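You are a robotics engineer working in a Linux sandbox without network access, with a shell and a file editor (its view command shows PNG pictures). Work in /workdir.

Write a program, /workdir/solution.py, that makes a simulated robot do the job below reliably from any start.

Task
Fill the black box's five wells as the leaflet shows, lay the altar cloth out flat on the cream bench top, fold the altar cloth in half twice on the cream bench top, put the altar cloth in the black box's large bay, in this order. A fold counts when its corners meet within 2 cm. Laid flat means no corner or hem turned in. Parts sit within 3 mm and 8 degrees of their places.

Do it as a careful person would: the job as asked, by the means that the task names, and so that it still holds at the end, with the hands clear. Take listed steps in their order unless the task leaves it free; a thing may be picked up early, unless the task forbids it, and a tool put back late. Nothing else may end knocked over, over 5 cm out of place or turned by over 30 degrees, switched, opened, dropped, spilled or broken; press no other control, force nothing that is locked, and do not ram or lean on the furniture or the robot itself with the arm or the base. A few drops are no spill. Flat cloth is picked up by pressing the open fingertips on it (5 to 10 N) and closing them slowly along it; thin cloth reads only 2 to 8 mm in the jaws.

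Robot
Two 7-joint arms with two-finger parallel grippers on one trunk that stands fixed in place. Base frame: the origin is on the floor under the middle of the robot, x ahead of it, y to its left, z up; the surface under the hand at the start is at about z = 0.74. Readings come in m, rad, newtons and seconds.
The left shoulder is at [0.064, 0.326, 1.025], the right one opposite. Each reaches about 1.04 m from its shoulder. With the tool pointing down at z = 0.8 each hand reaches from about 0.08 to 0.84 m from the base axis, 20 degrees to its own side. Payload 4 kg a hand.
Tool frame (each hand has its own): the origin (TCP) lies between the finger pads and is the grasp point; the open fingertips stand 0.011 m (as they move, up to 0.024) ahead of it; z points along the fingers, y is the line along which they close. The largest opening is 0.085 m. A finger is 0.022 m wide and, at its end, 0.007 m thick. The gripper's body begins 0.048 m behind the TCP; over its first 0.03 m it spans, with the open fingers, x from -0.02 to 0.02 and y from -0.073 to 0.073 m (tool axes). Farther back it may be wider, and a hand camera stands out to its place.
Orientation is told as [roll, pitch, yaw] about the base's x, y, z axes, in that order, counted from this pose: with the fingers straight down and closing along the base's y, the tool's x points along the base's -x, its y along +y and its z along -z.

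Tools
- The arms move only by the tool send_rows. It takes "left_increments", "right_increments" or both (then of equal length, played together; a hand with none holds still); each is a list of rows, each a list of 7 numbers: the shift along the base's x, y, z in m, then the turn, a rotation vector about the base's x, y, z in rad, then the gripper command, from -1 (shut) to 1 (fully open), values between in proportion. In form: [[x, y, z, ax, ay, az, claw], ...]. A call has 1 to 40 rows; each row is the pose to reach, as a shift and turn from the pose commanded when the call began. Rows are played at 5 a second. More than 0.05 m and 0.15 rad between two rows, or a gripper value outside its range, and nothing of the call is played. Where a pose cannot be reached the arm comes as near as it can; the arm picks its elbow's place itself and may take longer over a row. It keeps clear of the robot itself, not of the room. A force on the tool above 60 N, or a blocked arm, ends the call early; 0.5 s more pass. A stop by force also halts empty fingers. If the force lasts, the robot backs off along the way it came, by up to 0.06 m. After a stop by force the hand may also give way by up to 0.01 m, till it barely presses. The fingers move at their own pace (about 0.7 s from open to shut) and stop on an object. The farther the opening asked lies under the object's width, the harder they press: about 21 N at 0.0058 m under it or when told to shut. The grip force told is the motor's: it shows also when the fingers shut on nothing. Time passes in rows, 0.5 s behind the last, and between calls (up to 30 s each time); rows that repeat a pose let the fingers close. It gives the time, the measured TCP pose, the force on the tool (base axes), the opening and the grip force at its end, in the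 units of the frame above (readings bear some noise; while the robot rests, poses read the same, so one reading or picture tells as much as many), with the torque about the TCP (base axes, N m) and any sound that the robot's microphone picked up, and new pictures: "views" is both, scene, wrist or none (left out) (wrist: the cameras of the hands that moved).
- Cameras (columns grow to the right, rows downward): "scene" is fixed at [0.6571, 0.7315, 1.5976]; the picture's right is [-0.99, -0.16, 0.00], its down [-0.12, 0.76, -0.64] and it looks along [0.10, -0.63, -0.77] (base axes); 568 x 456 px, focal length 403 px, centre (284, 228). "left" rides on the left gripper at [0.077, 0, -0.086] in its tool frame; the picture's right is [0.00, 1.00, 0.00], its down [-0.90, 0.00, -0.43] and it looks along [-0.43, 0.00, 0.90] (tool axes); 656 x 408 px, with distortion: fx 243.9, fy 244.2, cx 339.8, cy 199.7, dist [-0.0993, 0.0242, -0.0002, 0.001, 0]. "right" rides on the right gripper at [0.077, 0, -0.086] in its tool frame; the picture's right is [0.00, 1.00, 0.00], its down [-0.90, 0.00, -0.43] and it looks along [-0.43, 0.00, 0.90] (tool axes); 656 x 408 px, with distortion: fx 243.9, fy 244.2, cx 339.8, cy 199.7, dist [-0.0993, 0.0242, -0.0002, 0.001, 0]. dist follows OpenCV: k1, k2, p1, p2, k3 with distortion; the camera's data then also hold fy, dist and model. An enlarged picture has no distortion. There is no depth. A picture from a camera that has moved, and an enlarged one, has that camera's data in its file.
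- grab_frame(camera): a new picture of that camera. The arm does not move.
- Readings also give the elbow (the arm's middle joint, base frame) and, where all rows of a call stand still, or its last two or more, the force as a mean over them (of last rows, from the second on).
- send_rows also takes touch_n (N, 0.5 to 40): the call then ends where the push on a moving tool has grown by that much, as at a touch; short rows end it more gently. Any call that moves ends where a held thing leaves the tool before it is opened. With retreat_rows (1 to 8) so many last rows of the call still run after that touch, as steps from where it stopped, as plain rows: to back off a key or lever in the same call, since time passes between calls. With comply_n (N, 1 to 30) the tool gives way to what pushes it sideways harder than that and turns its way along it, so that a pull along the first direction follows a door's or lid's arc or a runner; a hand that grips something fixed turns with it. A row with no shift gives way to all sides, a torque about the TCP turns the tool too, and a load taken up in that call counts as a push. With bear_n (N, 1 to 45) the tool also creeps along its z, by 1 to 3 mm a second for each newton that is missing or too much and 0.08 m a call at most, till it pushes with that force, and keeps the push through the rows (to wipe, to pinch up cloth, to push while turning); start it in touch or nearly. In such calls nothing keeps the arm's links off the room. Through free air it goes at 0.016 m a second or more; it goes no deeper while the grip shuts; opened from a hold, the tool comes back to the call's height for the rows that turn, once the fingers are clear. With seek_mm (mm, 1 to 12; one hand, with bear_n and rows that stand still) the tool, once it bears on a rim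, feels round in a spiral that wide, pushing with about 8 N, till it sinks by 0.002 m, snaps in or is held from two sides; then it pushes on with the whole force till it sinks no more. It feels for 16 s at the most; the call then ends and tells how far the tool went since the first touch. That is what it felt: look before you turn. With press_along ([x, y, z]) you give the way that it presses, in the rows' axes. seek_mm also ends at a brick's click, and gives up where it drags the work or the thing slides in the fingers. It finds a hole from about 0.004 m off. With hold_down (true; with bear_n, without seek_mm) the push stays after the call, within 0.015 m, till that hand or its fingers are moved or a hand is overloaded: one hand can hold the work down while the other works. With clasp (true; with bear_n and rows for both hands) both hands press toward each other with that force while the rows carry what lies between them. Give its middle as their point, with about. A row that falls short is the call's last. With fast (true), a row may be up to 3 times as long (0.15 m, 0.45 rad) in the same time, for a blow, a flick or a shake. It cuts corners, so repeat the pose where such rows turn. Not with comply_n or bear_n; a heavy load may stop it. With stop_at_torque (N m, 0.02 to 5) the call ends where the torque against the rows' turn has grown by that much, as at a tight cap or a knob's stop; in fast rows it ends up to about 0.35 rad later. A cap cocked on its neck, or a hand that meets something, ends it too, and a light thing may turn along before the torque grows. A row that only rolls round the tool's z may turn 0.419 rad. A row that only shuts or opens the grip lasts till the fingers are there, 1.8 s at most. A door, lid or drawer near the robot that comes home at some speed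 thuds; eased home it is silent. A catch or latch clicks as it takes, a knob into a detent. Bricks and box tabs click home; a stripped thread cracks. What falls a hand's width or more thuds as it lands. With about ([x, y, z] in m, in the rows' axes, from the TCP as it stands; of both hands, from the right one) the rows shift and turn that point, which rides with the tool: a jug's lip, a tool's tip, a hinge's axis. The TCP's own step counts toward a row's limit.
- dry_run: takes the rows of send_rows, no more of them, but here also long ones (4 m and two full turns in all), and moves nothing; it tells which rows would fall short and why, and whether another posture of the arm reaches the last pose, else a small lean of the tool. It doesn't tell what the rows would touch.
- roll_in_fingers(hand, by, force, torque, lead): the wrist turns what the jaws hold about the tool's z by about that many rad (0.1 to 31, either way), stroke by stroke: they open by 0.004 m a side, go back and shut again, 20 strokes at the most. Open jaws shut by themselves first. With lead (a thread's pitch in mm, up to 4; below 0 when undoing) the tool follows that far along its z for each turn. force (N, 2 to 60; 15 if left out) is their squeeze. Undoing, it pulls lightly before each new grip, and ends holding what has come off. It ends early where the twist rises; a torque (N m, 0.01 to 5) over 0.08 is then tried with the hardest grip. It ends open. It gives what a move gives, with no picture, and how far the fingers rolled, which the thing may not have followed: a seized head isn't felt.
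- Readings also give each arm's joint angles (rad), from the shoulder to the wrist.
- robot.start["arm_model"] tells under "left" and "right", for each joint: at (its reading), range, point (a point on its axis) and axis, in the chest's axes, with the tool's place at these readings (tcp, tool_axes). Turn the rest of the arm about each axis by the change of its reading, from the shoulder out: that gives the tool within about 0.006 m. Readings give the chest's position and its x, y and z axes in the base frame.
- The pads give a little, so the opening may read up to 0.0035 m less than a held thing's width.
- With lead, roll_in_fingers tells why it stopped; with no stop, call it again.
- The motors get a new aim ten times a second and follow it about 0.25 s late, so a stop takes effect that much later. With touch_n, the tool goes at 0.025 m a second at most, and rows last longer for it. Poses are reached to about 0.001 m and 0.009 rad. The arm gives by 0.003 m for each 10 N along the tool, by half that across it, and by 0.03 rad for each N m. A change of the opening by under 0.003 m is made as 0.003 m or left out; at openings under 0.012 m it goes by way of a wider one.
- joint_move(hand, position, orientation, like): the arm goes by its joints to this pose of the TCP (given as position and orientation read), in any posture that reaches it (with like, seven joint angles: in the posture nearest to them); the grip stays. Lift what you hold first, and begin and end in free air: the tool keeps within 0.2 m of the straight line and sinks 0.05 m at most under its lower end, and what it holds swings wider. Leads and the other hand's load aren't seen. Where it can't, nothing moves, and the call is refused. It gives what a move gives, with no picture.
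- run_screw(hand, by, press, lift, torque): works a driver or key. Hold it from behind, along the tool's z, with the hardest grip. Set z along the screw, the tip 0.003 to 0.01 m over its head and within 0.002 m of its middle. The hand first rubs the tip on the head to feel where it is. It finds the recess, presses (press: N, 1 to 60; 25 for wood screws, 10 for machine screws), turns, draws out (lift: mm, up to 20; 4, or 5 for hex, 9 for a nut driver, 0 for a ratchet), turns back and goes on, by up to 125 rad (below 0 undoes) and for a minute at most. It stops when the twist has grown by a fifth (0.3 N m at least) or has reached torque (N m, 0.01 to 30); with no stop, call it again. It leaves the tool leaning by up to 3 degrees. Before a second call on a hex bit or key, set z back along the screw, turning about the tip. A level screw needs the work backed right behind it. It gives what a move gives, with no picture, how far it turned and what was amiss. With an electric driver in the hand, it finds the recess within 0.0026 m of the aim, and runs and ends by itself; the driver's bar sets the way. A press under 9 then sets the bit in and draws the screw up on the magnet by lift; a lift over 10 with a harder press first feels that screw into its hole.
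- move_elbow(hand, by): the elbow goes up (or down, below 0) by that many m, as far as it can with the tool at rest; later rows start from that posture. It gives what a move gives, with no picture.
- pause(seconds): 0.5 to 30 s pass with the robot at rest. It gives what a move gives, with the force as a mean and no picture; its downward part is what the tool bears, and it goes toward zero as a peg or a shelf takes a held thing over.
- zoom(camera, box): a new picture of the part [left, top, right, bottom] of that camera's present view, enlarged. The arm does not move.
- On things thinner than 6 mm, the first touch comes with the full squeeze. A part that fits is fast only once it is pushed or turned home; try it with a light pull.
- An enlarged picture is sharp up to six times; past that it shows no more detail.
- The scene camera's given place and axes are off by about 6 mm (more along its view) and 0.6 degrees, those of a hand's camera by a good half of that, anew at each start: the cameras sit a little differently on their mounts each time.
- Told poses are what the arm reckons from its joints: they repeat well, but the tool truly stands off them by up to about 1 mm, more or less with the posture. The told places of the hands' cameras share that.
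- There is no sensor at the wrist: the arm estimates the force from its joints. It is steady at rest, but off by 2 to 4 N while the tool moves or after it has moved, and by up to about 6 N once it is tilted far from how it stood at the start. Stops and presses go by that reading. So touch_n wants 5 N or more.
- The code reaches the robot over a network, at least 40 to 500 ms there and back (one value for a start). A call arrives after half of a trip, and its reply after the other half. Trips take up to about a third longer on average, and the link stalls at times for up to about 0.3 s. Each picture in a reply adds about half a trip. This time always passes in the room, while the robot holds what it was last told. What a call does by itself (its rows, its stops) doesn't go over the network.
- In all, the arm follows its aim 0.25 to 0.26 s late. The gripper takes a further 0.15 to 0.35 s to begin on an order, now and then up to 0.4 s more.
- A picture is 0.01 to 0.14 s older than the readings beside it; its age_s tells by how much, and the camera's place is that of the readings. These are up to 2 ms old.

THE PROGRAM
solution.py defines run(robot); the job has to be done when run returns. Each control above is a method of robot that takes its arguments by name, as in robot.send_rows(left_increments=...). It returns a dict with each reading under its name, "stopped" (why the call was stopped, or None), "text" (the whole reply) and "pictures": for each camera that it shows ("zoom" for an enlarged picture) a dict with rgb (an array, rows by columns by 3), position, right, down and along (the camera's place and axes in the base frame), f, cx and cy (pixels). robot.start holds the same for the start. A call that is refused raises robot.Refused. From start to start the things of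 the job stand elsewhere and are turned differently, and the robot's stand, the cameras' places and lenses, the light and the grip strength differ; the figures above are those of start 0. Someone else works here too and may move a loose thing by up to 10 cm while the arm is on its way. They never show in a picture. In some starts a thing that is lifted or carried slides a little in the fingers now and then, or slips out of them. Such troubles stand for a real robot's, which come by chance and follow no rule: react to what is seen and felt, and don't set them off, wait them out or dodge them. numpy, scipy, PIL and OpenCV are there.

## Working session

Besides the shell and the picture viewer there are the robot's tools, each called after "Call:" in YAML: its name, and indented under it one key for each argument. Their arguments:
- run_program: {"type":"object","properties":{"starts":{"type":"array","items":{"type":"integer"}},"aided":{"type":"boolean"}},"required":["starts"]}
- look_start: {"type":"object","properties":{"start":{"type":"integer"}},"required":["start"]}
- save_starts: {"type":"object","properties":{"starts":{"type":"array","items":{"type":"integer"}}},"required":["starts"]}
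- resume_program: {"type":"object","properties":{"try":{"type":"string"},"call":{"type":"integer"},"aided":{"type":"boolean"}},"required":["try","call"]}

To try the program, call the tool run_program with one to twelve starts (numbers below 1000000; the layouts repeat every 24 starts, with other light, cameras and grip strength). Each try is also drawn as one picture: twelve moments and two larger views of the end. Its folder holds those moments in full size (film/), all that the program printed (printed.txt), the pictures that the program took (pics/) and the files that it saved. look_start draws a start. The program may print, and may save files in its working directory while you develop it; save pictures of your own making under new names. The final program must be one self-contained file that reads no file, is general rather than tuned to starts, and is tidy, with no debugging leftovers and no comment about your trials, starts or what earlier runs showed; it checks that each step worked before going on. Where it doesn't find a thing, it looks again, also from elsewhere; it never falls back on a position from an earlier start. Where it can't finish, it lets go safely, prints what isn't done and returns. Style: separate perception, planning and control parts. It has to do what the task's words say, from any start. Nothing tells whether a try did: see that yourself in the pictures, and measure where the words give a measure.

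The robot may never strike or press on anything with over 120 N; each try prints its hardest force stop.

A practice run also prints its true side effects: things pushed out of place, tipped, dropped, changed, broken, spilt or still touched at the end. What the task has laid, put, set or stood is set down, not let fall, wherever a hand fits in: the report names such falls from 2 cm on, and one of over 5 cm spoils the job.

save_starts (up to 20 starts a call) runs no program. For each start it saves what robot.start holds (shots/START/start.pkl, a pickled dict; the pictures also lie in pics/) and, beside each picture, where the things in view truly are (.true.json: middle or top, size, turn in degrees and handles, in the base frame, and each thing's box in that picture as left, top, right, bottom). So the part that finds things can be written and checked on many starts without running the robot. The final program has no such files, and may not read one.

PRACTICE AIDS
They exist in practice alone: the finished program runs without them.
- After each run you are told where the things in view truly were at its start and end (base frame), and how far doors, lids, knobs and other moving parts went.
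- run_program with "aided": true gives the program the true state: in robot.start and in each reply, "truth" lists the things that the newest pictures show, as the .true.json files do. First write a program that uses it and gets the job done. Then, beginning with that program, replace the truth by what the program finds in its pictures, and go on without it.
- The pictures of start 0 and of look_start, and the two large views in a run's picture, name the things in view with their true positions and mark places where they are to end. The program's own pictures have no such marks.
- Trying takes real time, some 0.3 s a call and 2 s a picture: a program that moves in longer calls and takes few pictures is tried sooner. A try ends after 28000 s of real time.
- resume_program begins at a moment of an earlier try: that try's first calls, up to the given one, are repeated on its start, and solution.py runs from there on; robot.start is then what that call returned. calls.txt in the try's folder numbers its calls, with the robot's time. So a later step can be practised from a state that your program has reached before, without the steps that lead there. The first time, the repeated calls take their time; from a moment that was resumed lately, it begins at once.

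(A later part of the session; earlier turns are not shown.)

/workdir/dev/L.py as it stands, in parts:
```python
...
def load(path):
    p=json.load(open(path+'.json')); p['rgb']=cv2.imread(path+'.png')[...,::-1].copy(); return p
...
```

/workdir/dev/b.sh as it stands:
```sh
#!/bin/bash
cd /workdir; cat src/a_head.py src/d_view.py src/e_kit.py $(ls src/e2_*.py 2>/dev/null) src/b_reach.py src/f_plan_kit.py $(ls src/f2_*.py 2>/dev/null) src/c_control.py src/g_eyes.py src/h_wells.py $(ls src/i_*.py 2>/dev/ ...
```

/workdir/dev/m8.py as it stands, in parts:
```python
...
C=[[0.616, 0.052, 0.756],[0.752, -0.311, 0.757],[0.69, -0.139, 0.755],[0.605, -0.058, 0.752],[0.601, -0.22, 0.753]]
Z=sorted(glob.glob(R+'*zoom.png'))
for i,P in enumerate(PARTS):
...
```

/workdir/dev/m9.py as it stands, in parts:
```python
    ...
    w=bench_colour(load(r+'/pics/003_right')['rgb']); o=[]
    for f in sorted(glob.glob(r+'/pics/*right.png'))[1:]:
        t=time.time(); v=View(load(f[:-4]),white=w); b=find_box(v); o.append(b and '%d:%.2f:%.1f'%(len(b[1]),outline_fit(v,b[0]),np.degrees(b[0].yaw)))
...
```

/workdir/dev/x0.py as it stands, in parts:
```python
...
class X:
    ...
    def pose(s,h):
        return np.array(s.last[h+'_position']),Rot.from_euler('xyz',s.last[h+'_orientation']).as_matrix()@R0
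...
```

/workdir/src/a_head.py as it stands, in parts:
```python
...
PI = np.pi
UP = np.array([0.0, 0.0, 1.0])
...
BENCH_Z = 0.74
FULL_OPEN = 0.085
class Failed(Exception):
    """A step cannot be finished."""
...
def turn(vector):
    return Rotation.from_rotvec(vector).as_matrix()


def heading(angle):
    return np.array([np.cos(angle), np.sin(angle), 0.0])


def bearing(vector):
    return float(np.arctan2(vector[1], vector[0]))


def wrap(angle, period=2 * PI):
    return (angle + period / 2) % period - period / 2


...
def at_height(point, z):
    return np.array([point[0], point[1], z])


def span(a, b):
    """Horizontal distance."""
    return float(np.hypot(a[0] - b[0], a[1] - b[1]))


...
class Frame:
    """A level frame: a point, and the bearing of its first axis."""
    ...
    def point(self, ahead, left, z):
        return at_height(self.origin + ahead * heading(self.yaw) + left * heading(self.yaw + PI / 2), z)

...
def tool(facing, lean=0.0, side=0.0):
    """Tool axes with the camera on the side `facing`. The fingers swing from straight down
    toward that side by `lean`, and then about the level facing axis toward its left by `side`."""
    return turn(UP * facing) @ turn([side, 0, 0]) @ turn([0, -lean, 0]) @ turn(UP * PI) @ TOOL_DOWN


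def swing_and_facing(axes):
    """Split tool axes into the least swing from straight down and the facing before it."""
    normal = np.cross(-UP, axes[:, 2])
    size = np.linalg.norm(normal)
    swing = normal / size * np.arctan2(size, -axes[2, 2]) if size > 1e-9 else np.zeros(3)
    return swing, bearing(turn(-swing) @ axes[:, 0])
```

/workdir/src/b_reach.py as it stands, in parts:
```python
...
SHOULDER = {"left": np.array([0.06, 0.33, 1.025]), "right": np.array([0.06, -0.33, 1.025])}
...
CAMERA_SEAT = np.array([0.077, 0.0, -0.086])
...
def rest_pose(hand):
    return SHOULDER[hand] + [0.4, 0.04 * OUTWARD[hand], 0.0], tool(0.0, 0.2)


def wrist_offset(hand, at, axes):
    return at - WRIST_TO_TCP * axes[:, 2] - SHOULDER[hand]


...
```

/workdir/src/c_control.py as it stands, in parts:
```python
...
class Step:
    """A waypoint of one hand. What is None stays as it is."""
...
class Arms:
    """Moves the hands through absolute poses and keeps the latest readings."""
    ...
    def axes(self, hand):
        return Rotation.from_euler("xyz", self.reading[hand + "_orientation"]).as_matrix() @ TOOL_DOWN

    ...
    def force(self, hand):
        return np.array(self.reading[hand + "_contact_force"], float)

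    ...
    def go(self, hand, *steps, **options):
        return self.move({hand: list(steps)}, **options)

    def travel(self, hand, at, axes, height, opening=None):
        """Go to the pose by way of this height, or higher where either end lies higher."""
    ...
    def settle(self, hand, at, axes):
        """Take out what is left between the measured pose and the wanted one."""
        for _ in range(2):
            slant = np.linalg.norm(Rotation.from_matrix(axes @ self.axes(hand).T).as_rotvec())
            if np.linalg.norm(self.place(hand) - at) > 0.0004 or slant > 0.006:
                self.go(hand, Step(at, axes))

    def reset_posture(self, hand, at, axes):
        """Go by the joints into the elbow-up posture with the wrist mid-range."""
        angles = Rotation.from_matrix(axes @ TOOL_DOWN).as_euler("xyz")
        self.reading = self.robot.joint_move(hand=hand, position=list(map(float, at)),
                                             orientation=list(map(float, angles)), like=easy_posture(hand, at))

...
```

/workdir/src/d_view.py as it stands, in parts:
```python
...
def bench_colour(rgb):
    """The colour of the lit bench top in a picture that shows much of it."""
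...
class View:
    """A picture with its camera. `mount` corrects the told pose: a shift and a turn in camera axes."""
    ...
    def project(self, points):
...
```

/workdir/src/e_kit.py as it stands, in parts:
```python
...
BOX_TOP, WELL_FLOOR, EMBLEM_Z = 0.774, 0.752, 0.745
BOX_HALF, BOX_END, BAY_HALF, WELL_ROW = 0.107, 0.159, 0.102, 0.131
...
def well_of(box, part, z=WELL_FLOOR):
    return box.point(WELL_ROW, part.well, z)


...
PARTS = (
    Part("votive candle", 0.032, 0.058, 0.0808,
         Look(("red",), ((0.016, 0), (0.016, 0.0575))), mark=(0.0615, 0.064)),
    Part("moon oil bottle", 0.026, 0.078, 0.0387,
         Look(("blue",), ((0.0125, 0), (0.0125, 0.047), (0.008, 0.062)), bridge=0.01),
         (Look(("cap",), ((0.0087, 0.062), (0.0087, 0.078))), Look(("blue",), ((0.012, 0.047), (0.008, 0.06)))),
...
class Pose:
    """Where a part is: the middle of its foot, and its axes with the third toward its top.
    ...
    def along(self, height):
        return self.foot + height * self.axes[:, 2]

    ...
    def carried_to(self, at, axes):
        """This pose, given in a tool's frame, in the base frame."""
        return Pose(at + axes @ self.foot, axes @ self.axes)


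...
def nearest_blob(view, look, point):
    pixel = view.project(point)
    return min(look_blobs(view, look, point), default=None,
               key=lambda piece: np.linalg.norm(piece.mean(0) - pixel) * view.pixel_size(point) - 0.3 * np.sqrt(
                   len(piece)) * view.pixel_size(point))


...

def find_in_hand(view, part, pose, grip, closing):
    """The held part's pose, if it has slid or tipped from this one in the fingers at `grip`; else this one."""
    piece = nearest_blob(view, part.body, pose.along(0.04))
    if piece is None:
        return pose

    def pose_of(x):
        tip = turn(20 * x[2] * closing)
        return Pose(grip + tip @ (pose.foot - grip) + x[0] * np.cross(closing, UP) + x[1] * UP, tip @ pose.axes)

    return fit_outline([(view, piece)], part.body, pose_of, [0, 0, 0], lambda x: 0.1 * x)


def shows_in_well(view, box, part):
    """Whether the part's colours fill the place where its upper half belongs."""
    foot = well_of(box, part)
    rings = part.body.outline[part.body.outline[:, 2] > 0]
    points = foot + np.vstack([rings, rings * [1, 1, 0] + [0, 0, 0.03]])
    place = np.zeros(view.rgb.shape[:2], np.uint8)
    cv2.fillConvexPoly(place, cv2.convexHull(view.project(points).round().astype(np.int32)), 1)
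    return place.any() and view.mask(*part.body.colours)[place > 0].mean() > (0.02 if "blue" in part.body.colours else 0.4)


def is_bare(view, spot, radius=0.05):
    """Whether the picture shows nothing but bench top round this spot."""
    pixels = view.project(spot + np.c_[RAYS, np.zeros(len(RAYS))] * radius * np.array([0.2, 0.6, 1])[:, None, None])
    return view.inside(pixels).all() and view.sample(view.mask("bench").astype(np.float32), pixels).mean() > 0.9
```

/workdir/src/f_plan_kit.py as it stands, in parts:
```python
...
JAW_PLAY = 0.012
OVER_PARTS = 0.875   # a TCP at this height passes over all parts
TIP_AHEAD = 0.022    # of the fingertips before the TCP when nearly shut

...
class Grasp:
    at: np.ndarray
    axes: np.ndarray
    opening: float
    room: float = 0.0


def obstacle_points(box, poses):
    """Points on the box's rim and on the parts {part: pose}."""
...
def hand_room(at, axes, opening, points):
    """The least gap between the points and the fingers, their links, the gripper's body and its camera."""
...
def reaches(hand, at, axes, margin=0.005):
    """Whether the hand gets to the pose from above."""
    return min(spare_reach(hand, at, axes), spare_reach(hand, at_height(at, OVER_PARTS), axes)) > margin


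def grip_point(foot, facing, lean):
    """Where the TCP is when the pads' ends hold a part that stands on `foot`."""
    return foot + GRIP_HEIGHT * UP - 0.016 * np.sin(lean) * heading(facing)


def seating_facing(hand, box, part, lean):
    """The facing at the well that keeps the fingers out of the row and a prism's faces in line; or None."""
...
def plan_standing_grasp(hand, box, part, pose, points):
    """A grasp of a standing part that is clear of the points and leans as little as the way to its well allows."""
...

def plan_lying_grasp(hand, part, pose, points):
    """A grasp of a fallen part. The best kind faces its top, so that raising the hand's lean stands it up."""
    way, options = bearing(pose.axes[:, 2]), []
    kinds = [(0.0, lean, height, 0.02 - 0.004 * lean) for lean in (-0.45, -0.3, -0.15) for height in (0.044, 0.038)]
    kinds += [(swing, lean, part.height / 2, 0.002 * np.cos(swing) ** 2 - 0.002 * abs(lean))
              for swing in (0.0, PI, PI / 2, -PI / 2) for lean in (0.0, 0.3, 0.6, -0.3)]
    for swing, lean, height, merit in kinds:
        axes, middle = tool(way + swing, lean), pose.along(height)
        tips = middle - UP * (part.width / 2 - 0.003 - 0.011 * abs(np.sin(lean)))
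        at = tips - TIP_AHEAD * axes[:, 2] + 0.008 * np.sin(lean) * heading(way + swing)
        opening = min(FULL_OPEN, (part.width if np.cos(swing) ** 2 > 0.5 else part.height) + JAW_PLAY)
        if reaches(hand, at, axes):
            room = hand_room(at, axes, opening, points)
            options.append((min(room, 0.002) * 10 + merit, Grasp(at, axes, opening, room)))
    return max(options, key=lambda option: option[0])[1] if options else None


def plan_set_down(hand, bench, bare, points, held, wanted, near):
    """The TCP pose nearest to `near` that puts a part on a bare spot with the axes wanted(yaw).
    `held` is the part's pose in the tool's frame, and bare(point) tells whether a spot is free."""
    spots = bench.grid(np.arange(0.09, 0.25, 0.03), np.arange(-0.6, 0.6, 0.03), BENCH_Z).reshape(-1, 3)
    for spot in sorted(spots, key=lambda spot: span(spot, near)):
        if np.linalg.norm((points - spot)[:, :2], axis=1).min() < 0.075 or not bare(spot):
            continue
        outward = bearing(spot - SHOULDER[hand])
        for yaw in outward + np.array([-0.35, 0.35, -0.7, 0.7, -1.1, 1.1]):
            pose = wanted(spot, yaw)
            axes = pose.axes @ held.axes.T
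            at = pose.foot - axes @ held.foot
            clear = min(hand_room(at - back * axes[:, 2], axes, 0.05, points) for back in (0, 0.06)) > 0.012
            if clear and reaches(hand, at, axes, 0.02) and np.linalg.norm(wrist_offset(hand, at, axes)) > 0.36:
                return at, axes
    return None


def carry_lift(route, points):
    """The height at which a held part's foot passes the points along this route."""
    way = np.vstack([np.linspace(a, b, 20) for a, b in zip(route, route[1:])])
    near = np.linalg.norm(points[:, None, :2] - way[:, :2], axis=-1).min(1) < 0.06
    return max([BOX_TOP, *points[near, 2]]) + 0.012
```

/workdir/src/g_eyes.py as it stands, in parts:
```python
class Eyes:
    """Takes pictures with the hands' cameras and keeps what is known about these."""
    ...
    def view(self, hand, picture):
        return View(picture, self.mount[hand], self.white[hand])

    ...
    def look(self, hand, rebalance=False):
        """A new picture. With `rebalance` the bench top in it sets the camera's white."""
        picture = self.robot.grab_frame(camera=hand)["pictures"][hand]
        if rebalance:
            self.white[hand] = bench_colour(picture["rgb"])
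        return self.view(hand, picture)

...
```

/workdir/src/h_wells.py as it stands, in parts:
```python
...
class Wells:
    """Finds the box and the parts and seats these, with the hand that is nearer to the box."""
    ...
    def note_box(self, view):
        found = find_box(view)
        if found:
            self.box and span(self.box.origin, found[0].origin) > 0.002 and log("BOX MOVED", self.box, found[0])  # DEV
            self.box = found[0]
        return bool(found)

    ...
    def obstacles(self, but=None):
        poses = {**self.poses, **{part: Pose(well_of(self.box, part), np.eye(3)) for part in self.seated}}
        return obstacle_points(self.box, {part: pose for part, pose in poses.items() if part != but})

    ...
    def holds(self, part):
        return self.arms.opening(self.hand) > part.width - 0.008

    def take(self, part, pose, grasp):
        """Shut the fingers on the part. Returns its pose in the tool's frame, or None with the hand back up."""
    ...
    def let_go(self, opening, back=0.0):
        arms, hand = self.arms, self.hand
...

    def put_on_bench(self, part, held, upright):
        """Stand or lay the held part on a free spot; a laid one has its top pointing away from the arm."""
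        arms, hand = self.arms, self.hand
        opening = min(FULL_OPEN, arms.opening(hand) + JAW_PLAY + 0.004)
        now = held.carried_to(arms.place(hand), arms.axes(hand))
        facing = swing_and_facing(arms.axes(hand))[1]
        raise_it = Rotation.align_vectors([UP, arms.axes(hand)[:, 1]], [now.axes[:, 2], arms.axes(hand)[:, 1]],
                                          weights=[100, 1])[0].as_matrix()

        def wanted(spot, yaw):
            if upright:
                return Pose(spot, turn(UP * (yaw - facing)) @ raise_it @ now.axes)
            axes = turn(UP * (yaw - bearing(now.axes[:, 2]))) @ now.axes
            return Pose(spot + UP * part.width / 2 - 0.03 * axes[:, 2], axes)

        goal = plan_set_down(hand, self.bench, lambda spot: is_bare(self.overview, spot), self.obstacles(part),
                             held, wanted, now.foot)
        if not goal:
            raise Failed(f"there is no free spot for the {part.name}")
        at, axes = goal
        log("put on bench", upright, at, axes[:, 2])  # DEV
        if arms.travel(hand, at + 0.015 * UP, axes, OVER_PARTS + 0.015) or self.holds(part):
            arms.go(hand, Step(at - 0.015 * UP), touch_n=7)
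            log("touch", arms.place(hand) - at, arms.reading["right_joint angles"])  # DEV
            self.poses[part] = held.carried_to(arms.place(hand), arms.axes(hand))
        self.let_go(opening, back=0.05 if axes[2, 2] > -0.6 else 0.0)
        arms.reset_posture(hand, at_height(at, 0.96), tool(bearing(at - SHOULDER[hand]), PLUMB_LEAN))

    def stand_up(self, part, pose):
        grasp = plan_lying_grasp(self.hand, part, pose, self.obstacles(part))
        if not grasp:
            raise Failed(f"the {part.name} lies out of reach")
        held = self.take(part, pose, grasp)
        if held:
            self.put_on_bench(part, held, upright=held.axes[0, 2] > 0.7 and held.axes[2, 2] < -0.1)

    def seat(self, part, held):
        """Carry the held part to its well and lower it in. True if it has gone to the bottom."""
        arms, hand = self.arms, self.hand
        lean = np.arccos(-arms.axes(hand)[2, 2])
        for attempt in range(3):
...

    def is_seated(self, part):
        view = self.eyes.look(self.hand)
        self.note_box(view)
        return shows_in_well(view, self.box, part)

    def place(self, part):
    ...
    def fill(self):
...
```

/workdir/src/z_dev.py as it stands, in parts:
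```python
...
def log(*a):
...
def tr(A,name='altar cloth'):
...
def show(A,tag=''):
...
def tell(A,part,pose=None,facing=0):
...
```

View /workdir/tmp/a.png

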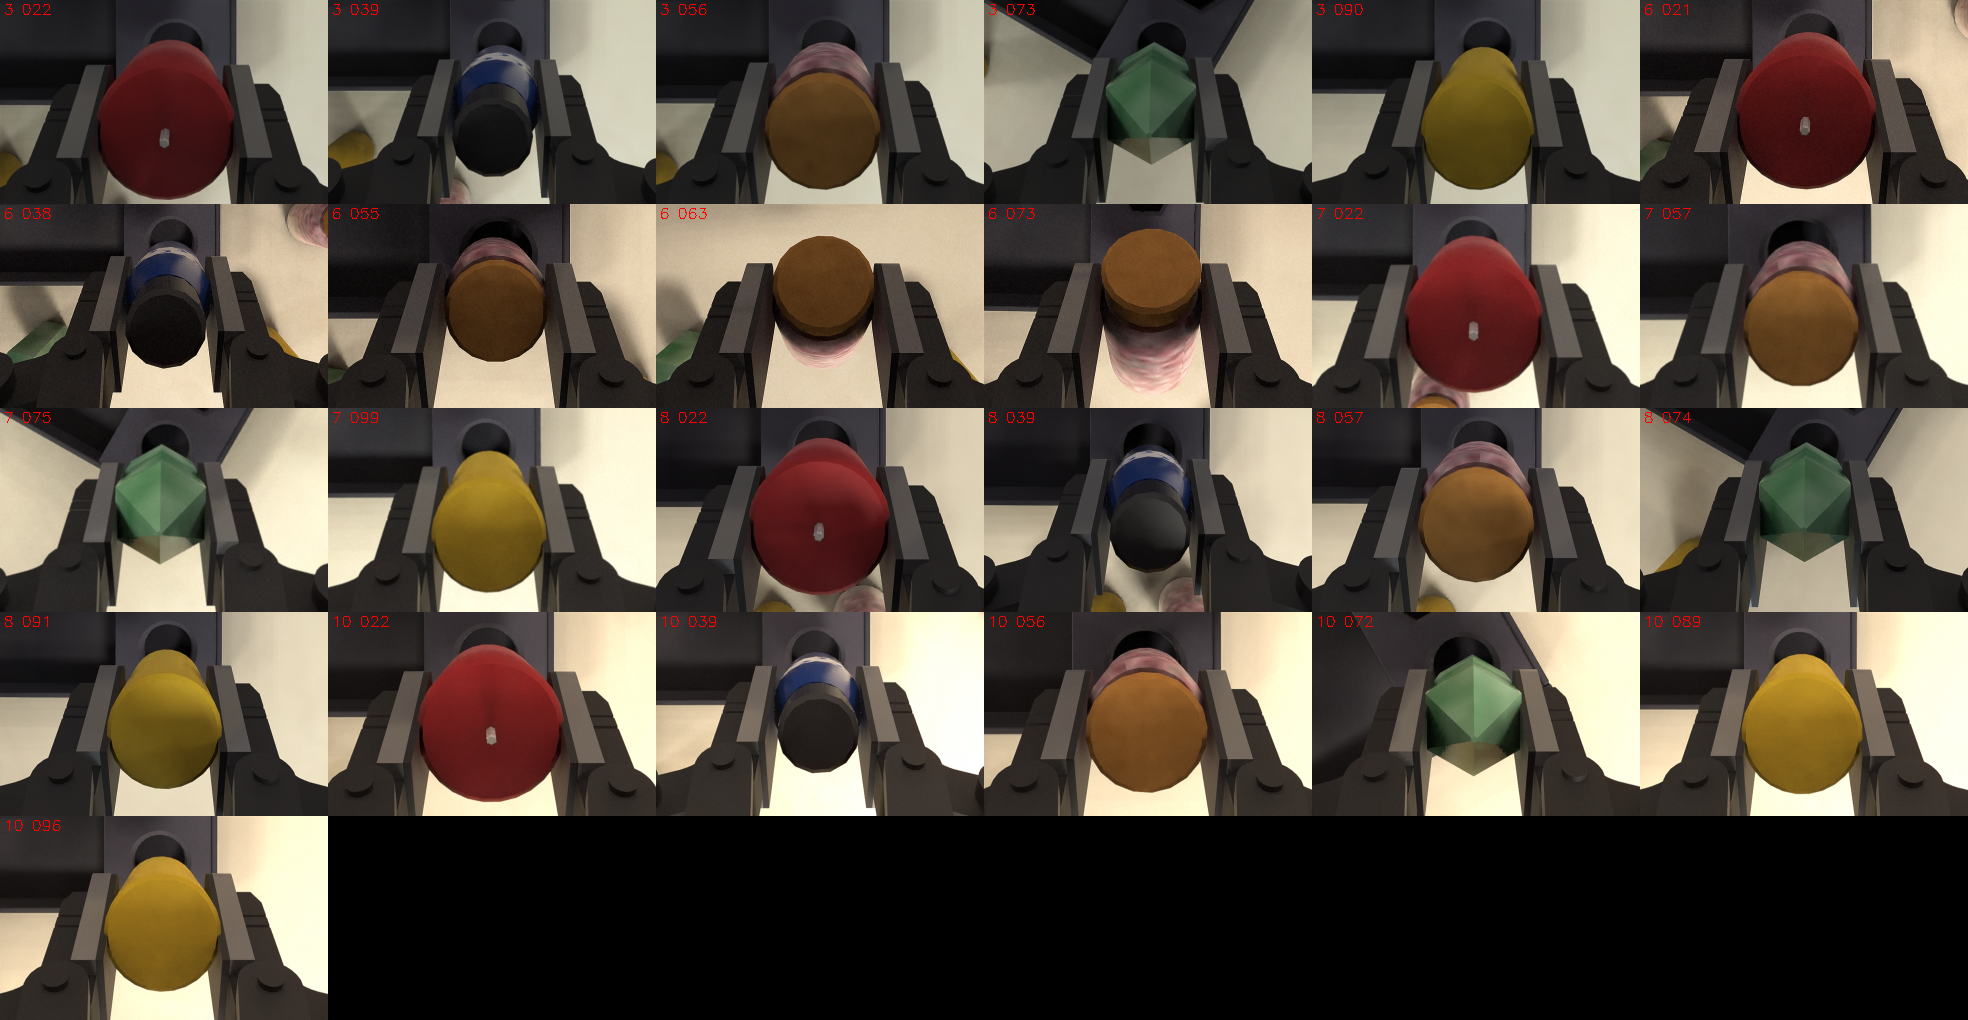

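```bash
cd /workdir; python3 - <<'EOF'
p='/workdir/src/e_kit.py'; s=open(p).read()
i=s.index('def find_in_hand'); j=s.index('def shows_in_well')
s=s[:i]+'''def slide_in_hand(view, part, pose):
    """How far a part has slid down from this pose in the fingers, by how wide it looks from above; or None."""
    shoulder = max(z for r, z in part.body.rings if r > 0.8 * part.body.rings[0][0])
    piece = nearest_blob(view, part.body, pose.along(shoulder))
    if piece is None:
        return None
    slides = np.arange(-0.008, 0.03, 0.0005)
    columns = [view.project(pose.foot - slide * UP + part.body.outline @ pose.axes.T)[:, 0] for slide in slides]
    piece = piece[(piece[:, 0] > columns[0].min()) & (piece[:, 0] < columns[0].max())]
    return float(slides[np.argmin(np.abs(np.ptp(columns, axis=1) - np.ptp(piece[:, 0])))]) if len(piece) else None


'''+s[j:]
open(p,'w').write(s)
EOF
cat > dev/m11.py <<'EOF'
import sys; sys.path.insert(0,'dev'); from L import *
import re
g=src('a_head','d_view','e_kit','b_reach','f_plan_kit'); globals().update(g)
for s in (3,6,7,8,10):
    txt=open(f'runs/040_start{s}/printed.txt').read(); mount=np.array(eval(re.search(r'calib 3 (\[.*?\])',txt).group(1)))
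    L=[];cur=None
    for l in txt.split('\n'):
        if 'inspect' in l: cur=[p for p in PARTS if p.name in l][0]
        if 'in hand' in l: L.append((cur,l[l.index('TRUE'):]))
    fs=sorted(glob.glob(f'runs/040_start{s}/pics/*.png')); white=bench_colour(load([f for f in fs if f.endswith('right.png')][1][:-4])['rgb']); k=0
    for a,b in zip(fs,fs[1:]):
        if a.endswith('right.png') and b.endswith('zoom.png') and int(os.path.basename(b)[:3])==int(os.path.basename(a)[:3])+1 and int(os.path.basename(a)[:3])>3:
            P,t=L[k]; k+=1; full=View(load(a[:-4])); v=View(load(b[:-4]),mount,white)
            ax=full.axes@np.array([[0,1,0],[-0.9025,0,-0.4307],[-0.4307,0,0.9025]]); tcp=full.origin-ax@CAMERA_SEAT
            f=swing_and_facing(ax)[1]; lean=np.arccos(-ax[2,2]); pose=Pose(tcp-grip_point(np.zeros(3),f,lean),turn(UP*f))
            print(s,P.name[:6],slide_in_hand(v,P,pose),t)
EOF
python3 dev/m11.py | sort -k2,2
```

```text
10 incens 0.0015000000000000083 TRUE d [0.0012, -0.0002] dz -0.0005 tilt 0
10 incens 0.004500000000000011 TRUE d [0.0012, 0.0] dz -0.0027 tilt 0
3 incens 0.0015000000000000083 TRUE d [0.0003, -0.0002] dz -0.0006 tilt 0
8 incens 0.0010000000000000078 TRUE d [0.0005, 0.0003] dz 0.0005 tilt 0
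10 jade p 6.938893903907228e-18 TRUE d [0.0003, 0.0001] dz -0.0012 tilt 0
3 jade p -0.0014999999999999944 TRUE d [-0.0002, -0.0009] dz -0.0000 tilt 1
7 jade p None TRUE d [0.0011, 0.0003] dz 0.0001 tilt 1
8 jade p -0.004499999999999997 TRUE d [0.0015, -0.0004] dz -0.0002 tilt 0
10 moon o 0.007500000000000014 TRUE d [0.0014, 0.0] dz -0.0034 tilt 0
3 moon o 0.0010000000000000078 TRUE d [-0.0008, -0.0013] dz 0.0000 tilt 0
6 moon o 0.0005000000000000074 TRUE d [0.0012, 0.0001] dz -0.0003 tilt 0
7 moon o None TRUE d [0.0008, 0.0005] dz 0.0001 tilt 0
8 moon o -0.0024999999999999953 TRUE d [0.0015, -0.0005] dz -0.0003 tilt 1
10 rose s 0.0005000000000000074 TRUE d [0.0006, -0.0002] dz 0.0003 tilt 0
3 rose s 0.0015000000000000083 TRUE d [-0.0002, -0.0005] dz 0.0003 tilt 0
6 rose s 0.005500000000000012 TRUE d [-0.0072, 0.0007] dz -0.0139 tilt 39
6 rose s 0.01650000000000002 TRUE d [-0.0049, 0.0004] dz -0.0162 tilt 26
6 rose s 0.021500000000000026 TRUE d [0.0005, 0.0006] dz -0.0135 tilt 1
7 rose s None TRUE d [-0.0003, -0.0001] dz -0.0005 tilt 0
8 rose s 0.0020000000000000087 TRUE d [0.0008, -0.0006] dz -0.0011 tilt 0
10 votive 0.0020000000000000087 TRUE d [0.0006, 0.0001] dz -0.0002 tilt 0
3 votive 0.00350000000000001 TRUE d [-0.0007, -0.0004] dz -0.0005 tilt 0
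6 votive 0.002500000000000009 TRUE d [0.0007, 0.0] dz -0.0005 tilt 0
7 votive 0.00350000000000001 TRUE d [0.001, -0.0005] dz 0.0003 tilt 0
8 votive 0.0015000000000000083 TRUE d [0.0005, 0.0003] dz -0.0000 tilt 0
```

```bash
cd /workdir; python3 - <<'EOF'
p='/workdir/src/e_kit.py'; s=open(p).read()
i=s.index('def slide_in_hand'); j=s.index('def shows_in_well')
s=s[:i]+s[j:]
open(p,'w').write(s)
p='/workdir/src/f_plan_kit.py'; s=open(p).read()
s=s.replace('''    room: float = 0.0

''','''    room: float = 0.0
    raises: bool = False  # whether more lean stands the part up

''',1)
s=s.replace("Grasp(at, axes, opening, room)))","Grasp(at, axes, opening, room, merit > 0.01)))")
i=s.index('def plan_set_down'); j=s.index('def carry_lift')
s=s[:i]+'''def plan_set_down(hand, box, part, held, now, upright, spots, points):
    """The TCP pose that stands or lays the held part on the nearest of the spots where it can be taken again.
    `held` is the part's pose in the tool's frame and `now` in the base frame."""
    closing = now.axes @ held.axes[1]
    raised = Rotation.align_vectors([UP, closing], [now.axes[:, 2], closing], weights=[100, 1])[0].as_matrix()
    for spot in sorted(spots, key=lambda spot: span(spot, now.foot)):
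        if np.linalg.norm((points - spot)[:, :2], axis=1).min() < 0.075:
            continue
        for yaw in bearing(spot - SHOULDER[hand]) + np.array([-0.35, 0.35, -0.7, 0.7, -1.1, 1.1, -1.5, 1.5]):
            if upright:
                pose = Pose(spot, turn(UP * (yaw - bearing(closing) - PI / 2)) @ raised @ now.axes)
            else:
                axes = turn(UP * (yaw - bearing(now.axes[:, 2]))) @ now.axes
                pose = Pose(spot + UP * part.width / 2 - 0.03 * axes[:, 2], axes)
            axes = pose.axes @ held.axes.T
            at = pose.foot - axes @ held.foot
            if (reaches(hand, at, axes, 0.015) and np.linalg.norm(wrist_offset(hand, at, axes)) > 0.36
                    and min(hand_room(at - back * axes[:, 2], axes, 0.05, points) for back in (0, 0.06)) > 0.012):
                again = (plan_standing_grasp(hand, box, part, pose, points) if upright
                         else plan_lying_grasp(hand, part, pose, points, margin=0.025))
                if again and (upright or again.raises):
                    return at, axes
    return None


'''+s[j:]
s=s.replace("def plan_lying_grasp(hand, part, pose, points):","def plan_lying_grasp(hand, part, pose, points, margin=0.005):")
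s=s.replace('''        if reaches(hand, at, axes):
            room = hand_room(at, axes, opening, points)''','''        if reaches(hand, at, axes, margin):
            room = hand_room(at, axes, opening, points)''')
s=s.replace('return max([BOX_TOP, *points[near, 2]]) + 0.012','return max([BOX_TOP, *points[near, 2]]) + SLIDE_ROOM')
s=s.replace('TIP_AHEAD =','SLIDE_ROOM = 0.025   # kept under a carried part, which may slide down in the fingers\nTIP_AHEAD =')
open(p,'w').write(s)
p='/workdir/src/h_wells.py'; s=open(p).read()
i=s.index('    def put_on_bench'); j=s.index('    def is_seated')
s=s[:i]+'''    def put_on_bench(self, part, held, upright):
        """Stand the held part on a free spot, or lay it there so that it can be stood up."""
        arms, hand = self.arms, self.hand
        opening = min(FULL_OPEN, arms.opening(hand) + JAW_PLAY + 0.004)
        grid = self.bench.grid(np.arange(0.09, 0.25, 0.03), np.arange(-0.6, 0.6, 0.03), BENCH_Z).reshape(-1, 3)
        spots = [spot for spot in grid if is_bare(self.overview, spot)]
        goal = plan_set_down(hand, self.box, part, held, held.carried_to(arms.place(hand), arms.axes(hand)),
                             upright, spots, self.obstacles(part))
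        if not goal:
            raise Failed(f"there is no free spot for the {part.name}")
        at, axes = goal
        log("put on bench", upright, at, axes[:, 2])  # DEV
        arms.travel(hand, at + SLIDE_ROOM * UP, axes, OVER_PARTS + SLIDE_ROOM)
        if self.holds(part):
            arms.go(hand, Step(at - 0.015 * UP, axes), touch_n=7)
            log("touch", arms.place(hand) - at, arms.reading["right_joint angles"], tell(arms, part))  # DEV
            self.poses[part] = held.carried_to(at_height(arms.place(hand), at[2]), arms.axes(hand))
        self.let_go(opening, back=0.05 if axes[2, 2] > -0.6 else 0.0)
        arms.reset_posture(hand, *rest_pose(hand))

    def stand_up(self, part, pose):
        grasp = plan_lying_grasp(self.hand, part, pose, self.obstacles(part))
        if not grasp:
            raise Failed(f"the {part.name} lies out of reach")
        held = self.take(part, pose, grasp)
        if held:
            self.put_on_bench(part, held, upright=grasp.raises)

    def carry(self, part, held, axes, spot, rise=0.0, then=()):
        """Bring the held part's foot over the spot, high enough to go on over the spots `then`."""
        arms, hand = self.arms, self.hand
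        route = [arms.place(hand) + arms.axes(hand) @ held.foot, spot, *then]
        at = at_height(spot, carry_lift(route, self.obstacles(part)) + rise) - axes @ held.foot
        arms.travel(hand, at, axes, at[2])
        self.holds(part) or log("LOST", arms.place(hand))  # DEV
        return self.holds(part)

    def lower(self, held, axes, spot, rim):
        """Lower the held part until it touches, and tell how far above the spot its foot then is."""
        arms, hand = self.arms, self.hand
        home = spot - axes @ held.foot
        over = home + UP * (rim - spot[2] + SLIDE_ROOM)
        if arms.go(hand, Step(at_height(home, arms.place(hand)[2]), axes), Step(over)):
            arms.settle(hand, over, axes)
            arms.go(hand, Step(home - 0.006 * UP, axes), touch_n=7)
        return arms.place(hand)[2] - home[2]

    def seat(self, part, held):
        """Carry the held part to its well and lower it in. True if it has gone to the bottom."""
        arms, hand = self.arms, self.hand
        lean = np.arccos(-arms.axes(hand)[2, 2])

        def seating_axes():
            return tool(seating_facing(hand, self.box, part, lean) or self.box.yaw + PI / 2, lean)

        for attempt in range(3):
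            near_end = -np.sign(seating_axes()[:, 0] @ heading(self.box.yaw + PI / 2))
            for inward, rise in ((0.0, 0.0), (0.06, 0.08), (0.13, 0.15)):
                before = self.box.point(WELL_ROW, part.well + 0.04 * near_end, 0)
                if not self.carry(part, held, seating_axes(), self.box.point(WELL_ROW - inward, 0.09 * near_end, 0),
                                  rise, [before]):
                    return False
                if self.note_box(self.eyes.look(hand)):
                    break
            axes = seating_axes()
            if attempt:
                floor, before = self.box.point(0.04, 0, EMBLEM_Z), self.box.point(0.08, part.well, 0)
                self.carry(part, held, axes, floor)
                held.foot = held.foot - axes.T @ UP * self.lower(held, axes, floor, EMBLEM_Z)
                log("gauged", held.foot, tell(arms, part))  # DEV
                self.carry(part, held, axes, before, 0.02)
            short = self.lower(held, axes, well_of(self.box, part), BOX_TOP)
            log("insert", attempt, short, arms.force(hand), tell(arms, part))  # DEV
            if attempt and 0.006 < short < 0.024 and self.holds(part):
                level = arms.place(hand)[2]
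                arms.go(hand, Step(rows=2), bear_n=9, seek_mm=4, press_along=[0, 0, -1])
                short += arms.place(hand)[2] - level
                log("seek", short, tell(arms, part))  # DEV
            if not self.holds(part):
                return False
            if -0.005 < short < 0.006:
                self.let_go(part.width + JAW_PLAY)
                return True
        self.put_on_bench(part, held, upright=True)
        return False

'''+s[j:]
open(p,'w').write(s)
EOF
cat >> src/z_dev.py <<'EOF'
def boot(robot):
    r=robot.pause(seconds=0.5); g=lambda h:1.0 if r[h+'_opening']>0.08 else -1.0 if r[h+'_opening']<0.01 else r[h+'_opening']/0.0425-1
    robot.start=robot.send_rows(left_increments=[[0,0,0,0,0,0,g('left')]],right_increments=[[0,0,0,0,0,0,g('right')]],views='wrist')
    A=Arms(robot); _ARMS[0]=A; E=Eyes(robot,A); t=tr(A,'cream bench top'); yaw=wrap(np.radians(t['yaw']),PI)
    top=np.array(t.get('top',t.get('centre'))); return A,E,Frame(heading(yaw)*(top@heading(yaw)-0.36),yaw)
EOF
cat > dev/e42.py <<'EOF'
def run(robot):
    A,E,bench=boot(robot); log(bench)
    Wells(A,E,bench).fill(); log('cpu',_time.process_time(),'real',_time.time()-_T0)
EOF
dev/b.sh e42; python3 - <<'EOF'
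import json,glob
j=json.load(open(sorted(glob.glob('/workdir/shots/16/pics/*scene.true.json'))[0])); print([t for t in (j if isinstance(j,list) else j['things']) if 'bench' in t['name'] or 'cloth' in t['name']])
EOF
```

```text
[{'name': 'altar cloth', 'centre': [0.761, -0.267, 0.761], 'corners': [[0.652, -0.262, 0.741], [0.777, -0.39, 0.741], [0.869, -0.331, 0.741], [0.743, -0.145, 0.742]], 'top_z': 0.812, 'own_corners': [[0.743, -0.145, 0.742], [0.652, -0.262, 0.741], [0.655, -0.333, 0.741], [0.869, -0.331, 0.741]], 'lies_open': 0.33, 'box': [133, 294, 225, 399]}, {'name': 'cream bench top', 'top': [0.672, -0.601, 0.74], 'size': [0.7, 1.38], 'yaw': 135.0}]
```

Call:
resume_program:
  try: "038_start4"
  call: 48
  aided: true

```text
start 4: the program ran to its end; ended at 625 s after 277 calls; force stops 0; side effects: none; picture: runs/041_start4/film.png
truly, at the start (base frame, m): altar kit box middle [0.754, -0.323, 0.757], turned -93.0 degrees; votive candle middle [0.581, -0.311, 0.769], turned -86.0 degrees; moon oil bottle middle [0.592, -0.182, 0.779], turned -70.0 degrees; rose salt jar middle [0.673, -0.526, 0.771], turned -83.0 degrees; jade point middle [0.59, -0.255, 0.776], turned -79.0 degrees; incense tube middle [0.59, -0.41, 0.772], turned -97.0 degrees; altar cloth middle [0.727, 0.349, 0.761], its own corners [[0.628, 0.423, 0.742], [0.646, 0.276, 0.741], [0.698, 0.228, 0.741], [0.849, 0.38, 0.741]], 33% lying open; cream bench top top [0.9, 0.05, 0.74], turned -180.0 degrees; black box's large bay top [0.756, -0.297, 0.744], turned 177.0 degrees
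truly, at the end (base frame, m): altar kit box middle [0.755, -0.323, 0.757], turned -93.0 degrees; votive candle middle [0.83, -0.432, 0.781], turned 177.0 degrees; moon oil bottle middle [0.788, -0.43, 0.791], turned -77.0 degrees; rose salt jar middle [0.747, -0.428, 0.783], turned -60.0 degrees; jade point middle [0.707, -0.426, 0.788], turned -123.0 degrees; incense tube middle [0.668, -0.424, 0.784], turned -98.0 degrees; altar cloth middle [0.727, 0.349, 0.761], its own corners [[0.628, 0.423, 0.742], [0.646, 0.276, 0.741], [0.698, 0.228, 0.741], [0.849, 0.38, 0.741]], 33% lying open; cream bench top top [0.9, 0.05, 0.74], turned -180.0 degrees; black box's large bay top [0.756, -0.297, 0.744], turned 177.0 degrees
ke [0.0003, -0.0005, -0.0012] room 0.0771
[479.5] grip 0.0276
[479.5] put on bench False [0.6355, -0.0035, 0.7639] [-0.001, -0.0053, -1.0]
[486.7] touch [0.0, 0.0005, 0.0007] [0.253, 1.248, -0.817, 0.874, 0.81, 1.274, 1.691] TRUE [0.635, -0.002, 0.752] tilt 90 yaw -123.0 z [0.734, 0.77]
[503.2] inspect jade point [0.6048, 0.0168, 0.7515] False -> ([0.6058, 0.0158, 0.752], [0.84, -0.54, 0.02], 0.00036) TRUE [0.635, -0.002, 0.752] tilt 90 yaw -123.0 z [0.734, 0.77]
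[509.2] take [-0.001, -0.0007, -0.0008] room 0.1041
[511.3] grip 0.0276
[511.3] put on bench True [0.6167, -0.0024, 0.7861] [0.97, 0.1723, -0.1712]
[519.3] touch [0.0005, -0.0002, 0.0022] [1.618, 1.773, 1.157, 1.988, -0.461, -0.634, -1.33] TRUE [0.631, 0.0, 0.776] tilt 1 yaw -110.0 z [0.74, 0.813]
[531.3] inspect jade point [0.6305, -0.0003, 0.74] True -> ([0.6312, -0.0008, 0.74], [0.0, 0.0, 1.0], 6e-05) TRUE [0.63, 0.0, 0.776] tilt 0 yaw -110.0 z [0.74, 0.812]
[536.1] take [0.0002, 0.0005, 0.0005] room 0.1078
[537.5] grip 0.024
[546.5] insert 0 0.0165 [-2.9, 0.5, 0.5] TRUE [0.706, -0.426, 0.805] tilt 0 yaw -123.0 z [0.769, 0.841]
[556.8] gauged [-0.0155, 0.0001, 0.0484] TRUE [0.754, -0.337, 0.78] tilt 0 yaw -123.0 z [0.744, 0.816]
[566.7] insert 1 0.0009 [-1.9, 0.9, 1.3] TRUE [0.707, -0.426, 0.788] tilt 0 yaw -123.0 z [0.752, 0.824]
[569.0] SEATED jade point [0.7067, -0.4262, 0.752] TRUE [0.707, -0.426, 0.788] tilt 0 yaw -123.0 z [0.752, 0.824]
[575.5] inspect incense tube [0.6039, -0.2531, 0.753] False -> ([0.6008, -0.1881, 0.7534], [0.03, -1.0, 0.01], 0.00045) TRUE [0.601, -0.22, 0.753] tilt 90 yaw -178.0 z [0.737, 0.768]
[582.6] take [-0.0001, 0.0005, 0.0001] room 0.0082
[584.2] grip 0.0252
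[584.2] put on bench True [0.6451, -0.0905, 0.7898] [0.8964, 0.0276, -0.4423]
[592.6] touch [0.0007, -0.0007, 0.0009] [0.995, 1.093, 0.497, 2.047, -0.499, -0.806, -0.396] TRUE [0.662, -0.09, 0.773] tilt 1 yaw -98.0 z [0.74, 0.805]
[604.3] inspect incense tube [0.6605, -0.0908, 0.7399] True -> ([0.6611, -0.0904, 0.74], [0.0, 0.0, 1.0], 5e-05) TRUE [0.66, -0.09, 0.772] tilt 0 yaw -98.0 z [0.74, 0.805]
[608.8] take [0.0, 0.0005, 0.0] room 0.0613
[610.4] grip 0.0252
[620.3] insert 0 0.0001 [-2.3, 0.4, 1.8] TRUE [0.668, -0.424, 0.784] tilt 0 yaw -98.0 z [0.752, 0.817]
[622.6] SEATED incense tube [0.6678, -0.4242, 0.752] TRUE [0.668, -0.424, 0.784] tilt 0 yaw -98.0 z [0.752, 0.817]
[624.9] check ['incense tube', 'moon oil bottle', 'rose salt jar', 'jade point', 'votive candle']
[624.9] cpu 29.8052 real 1098.2067
```

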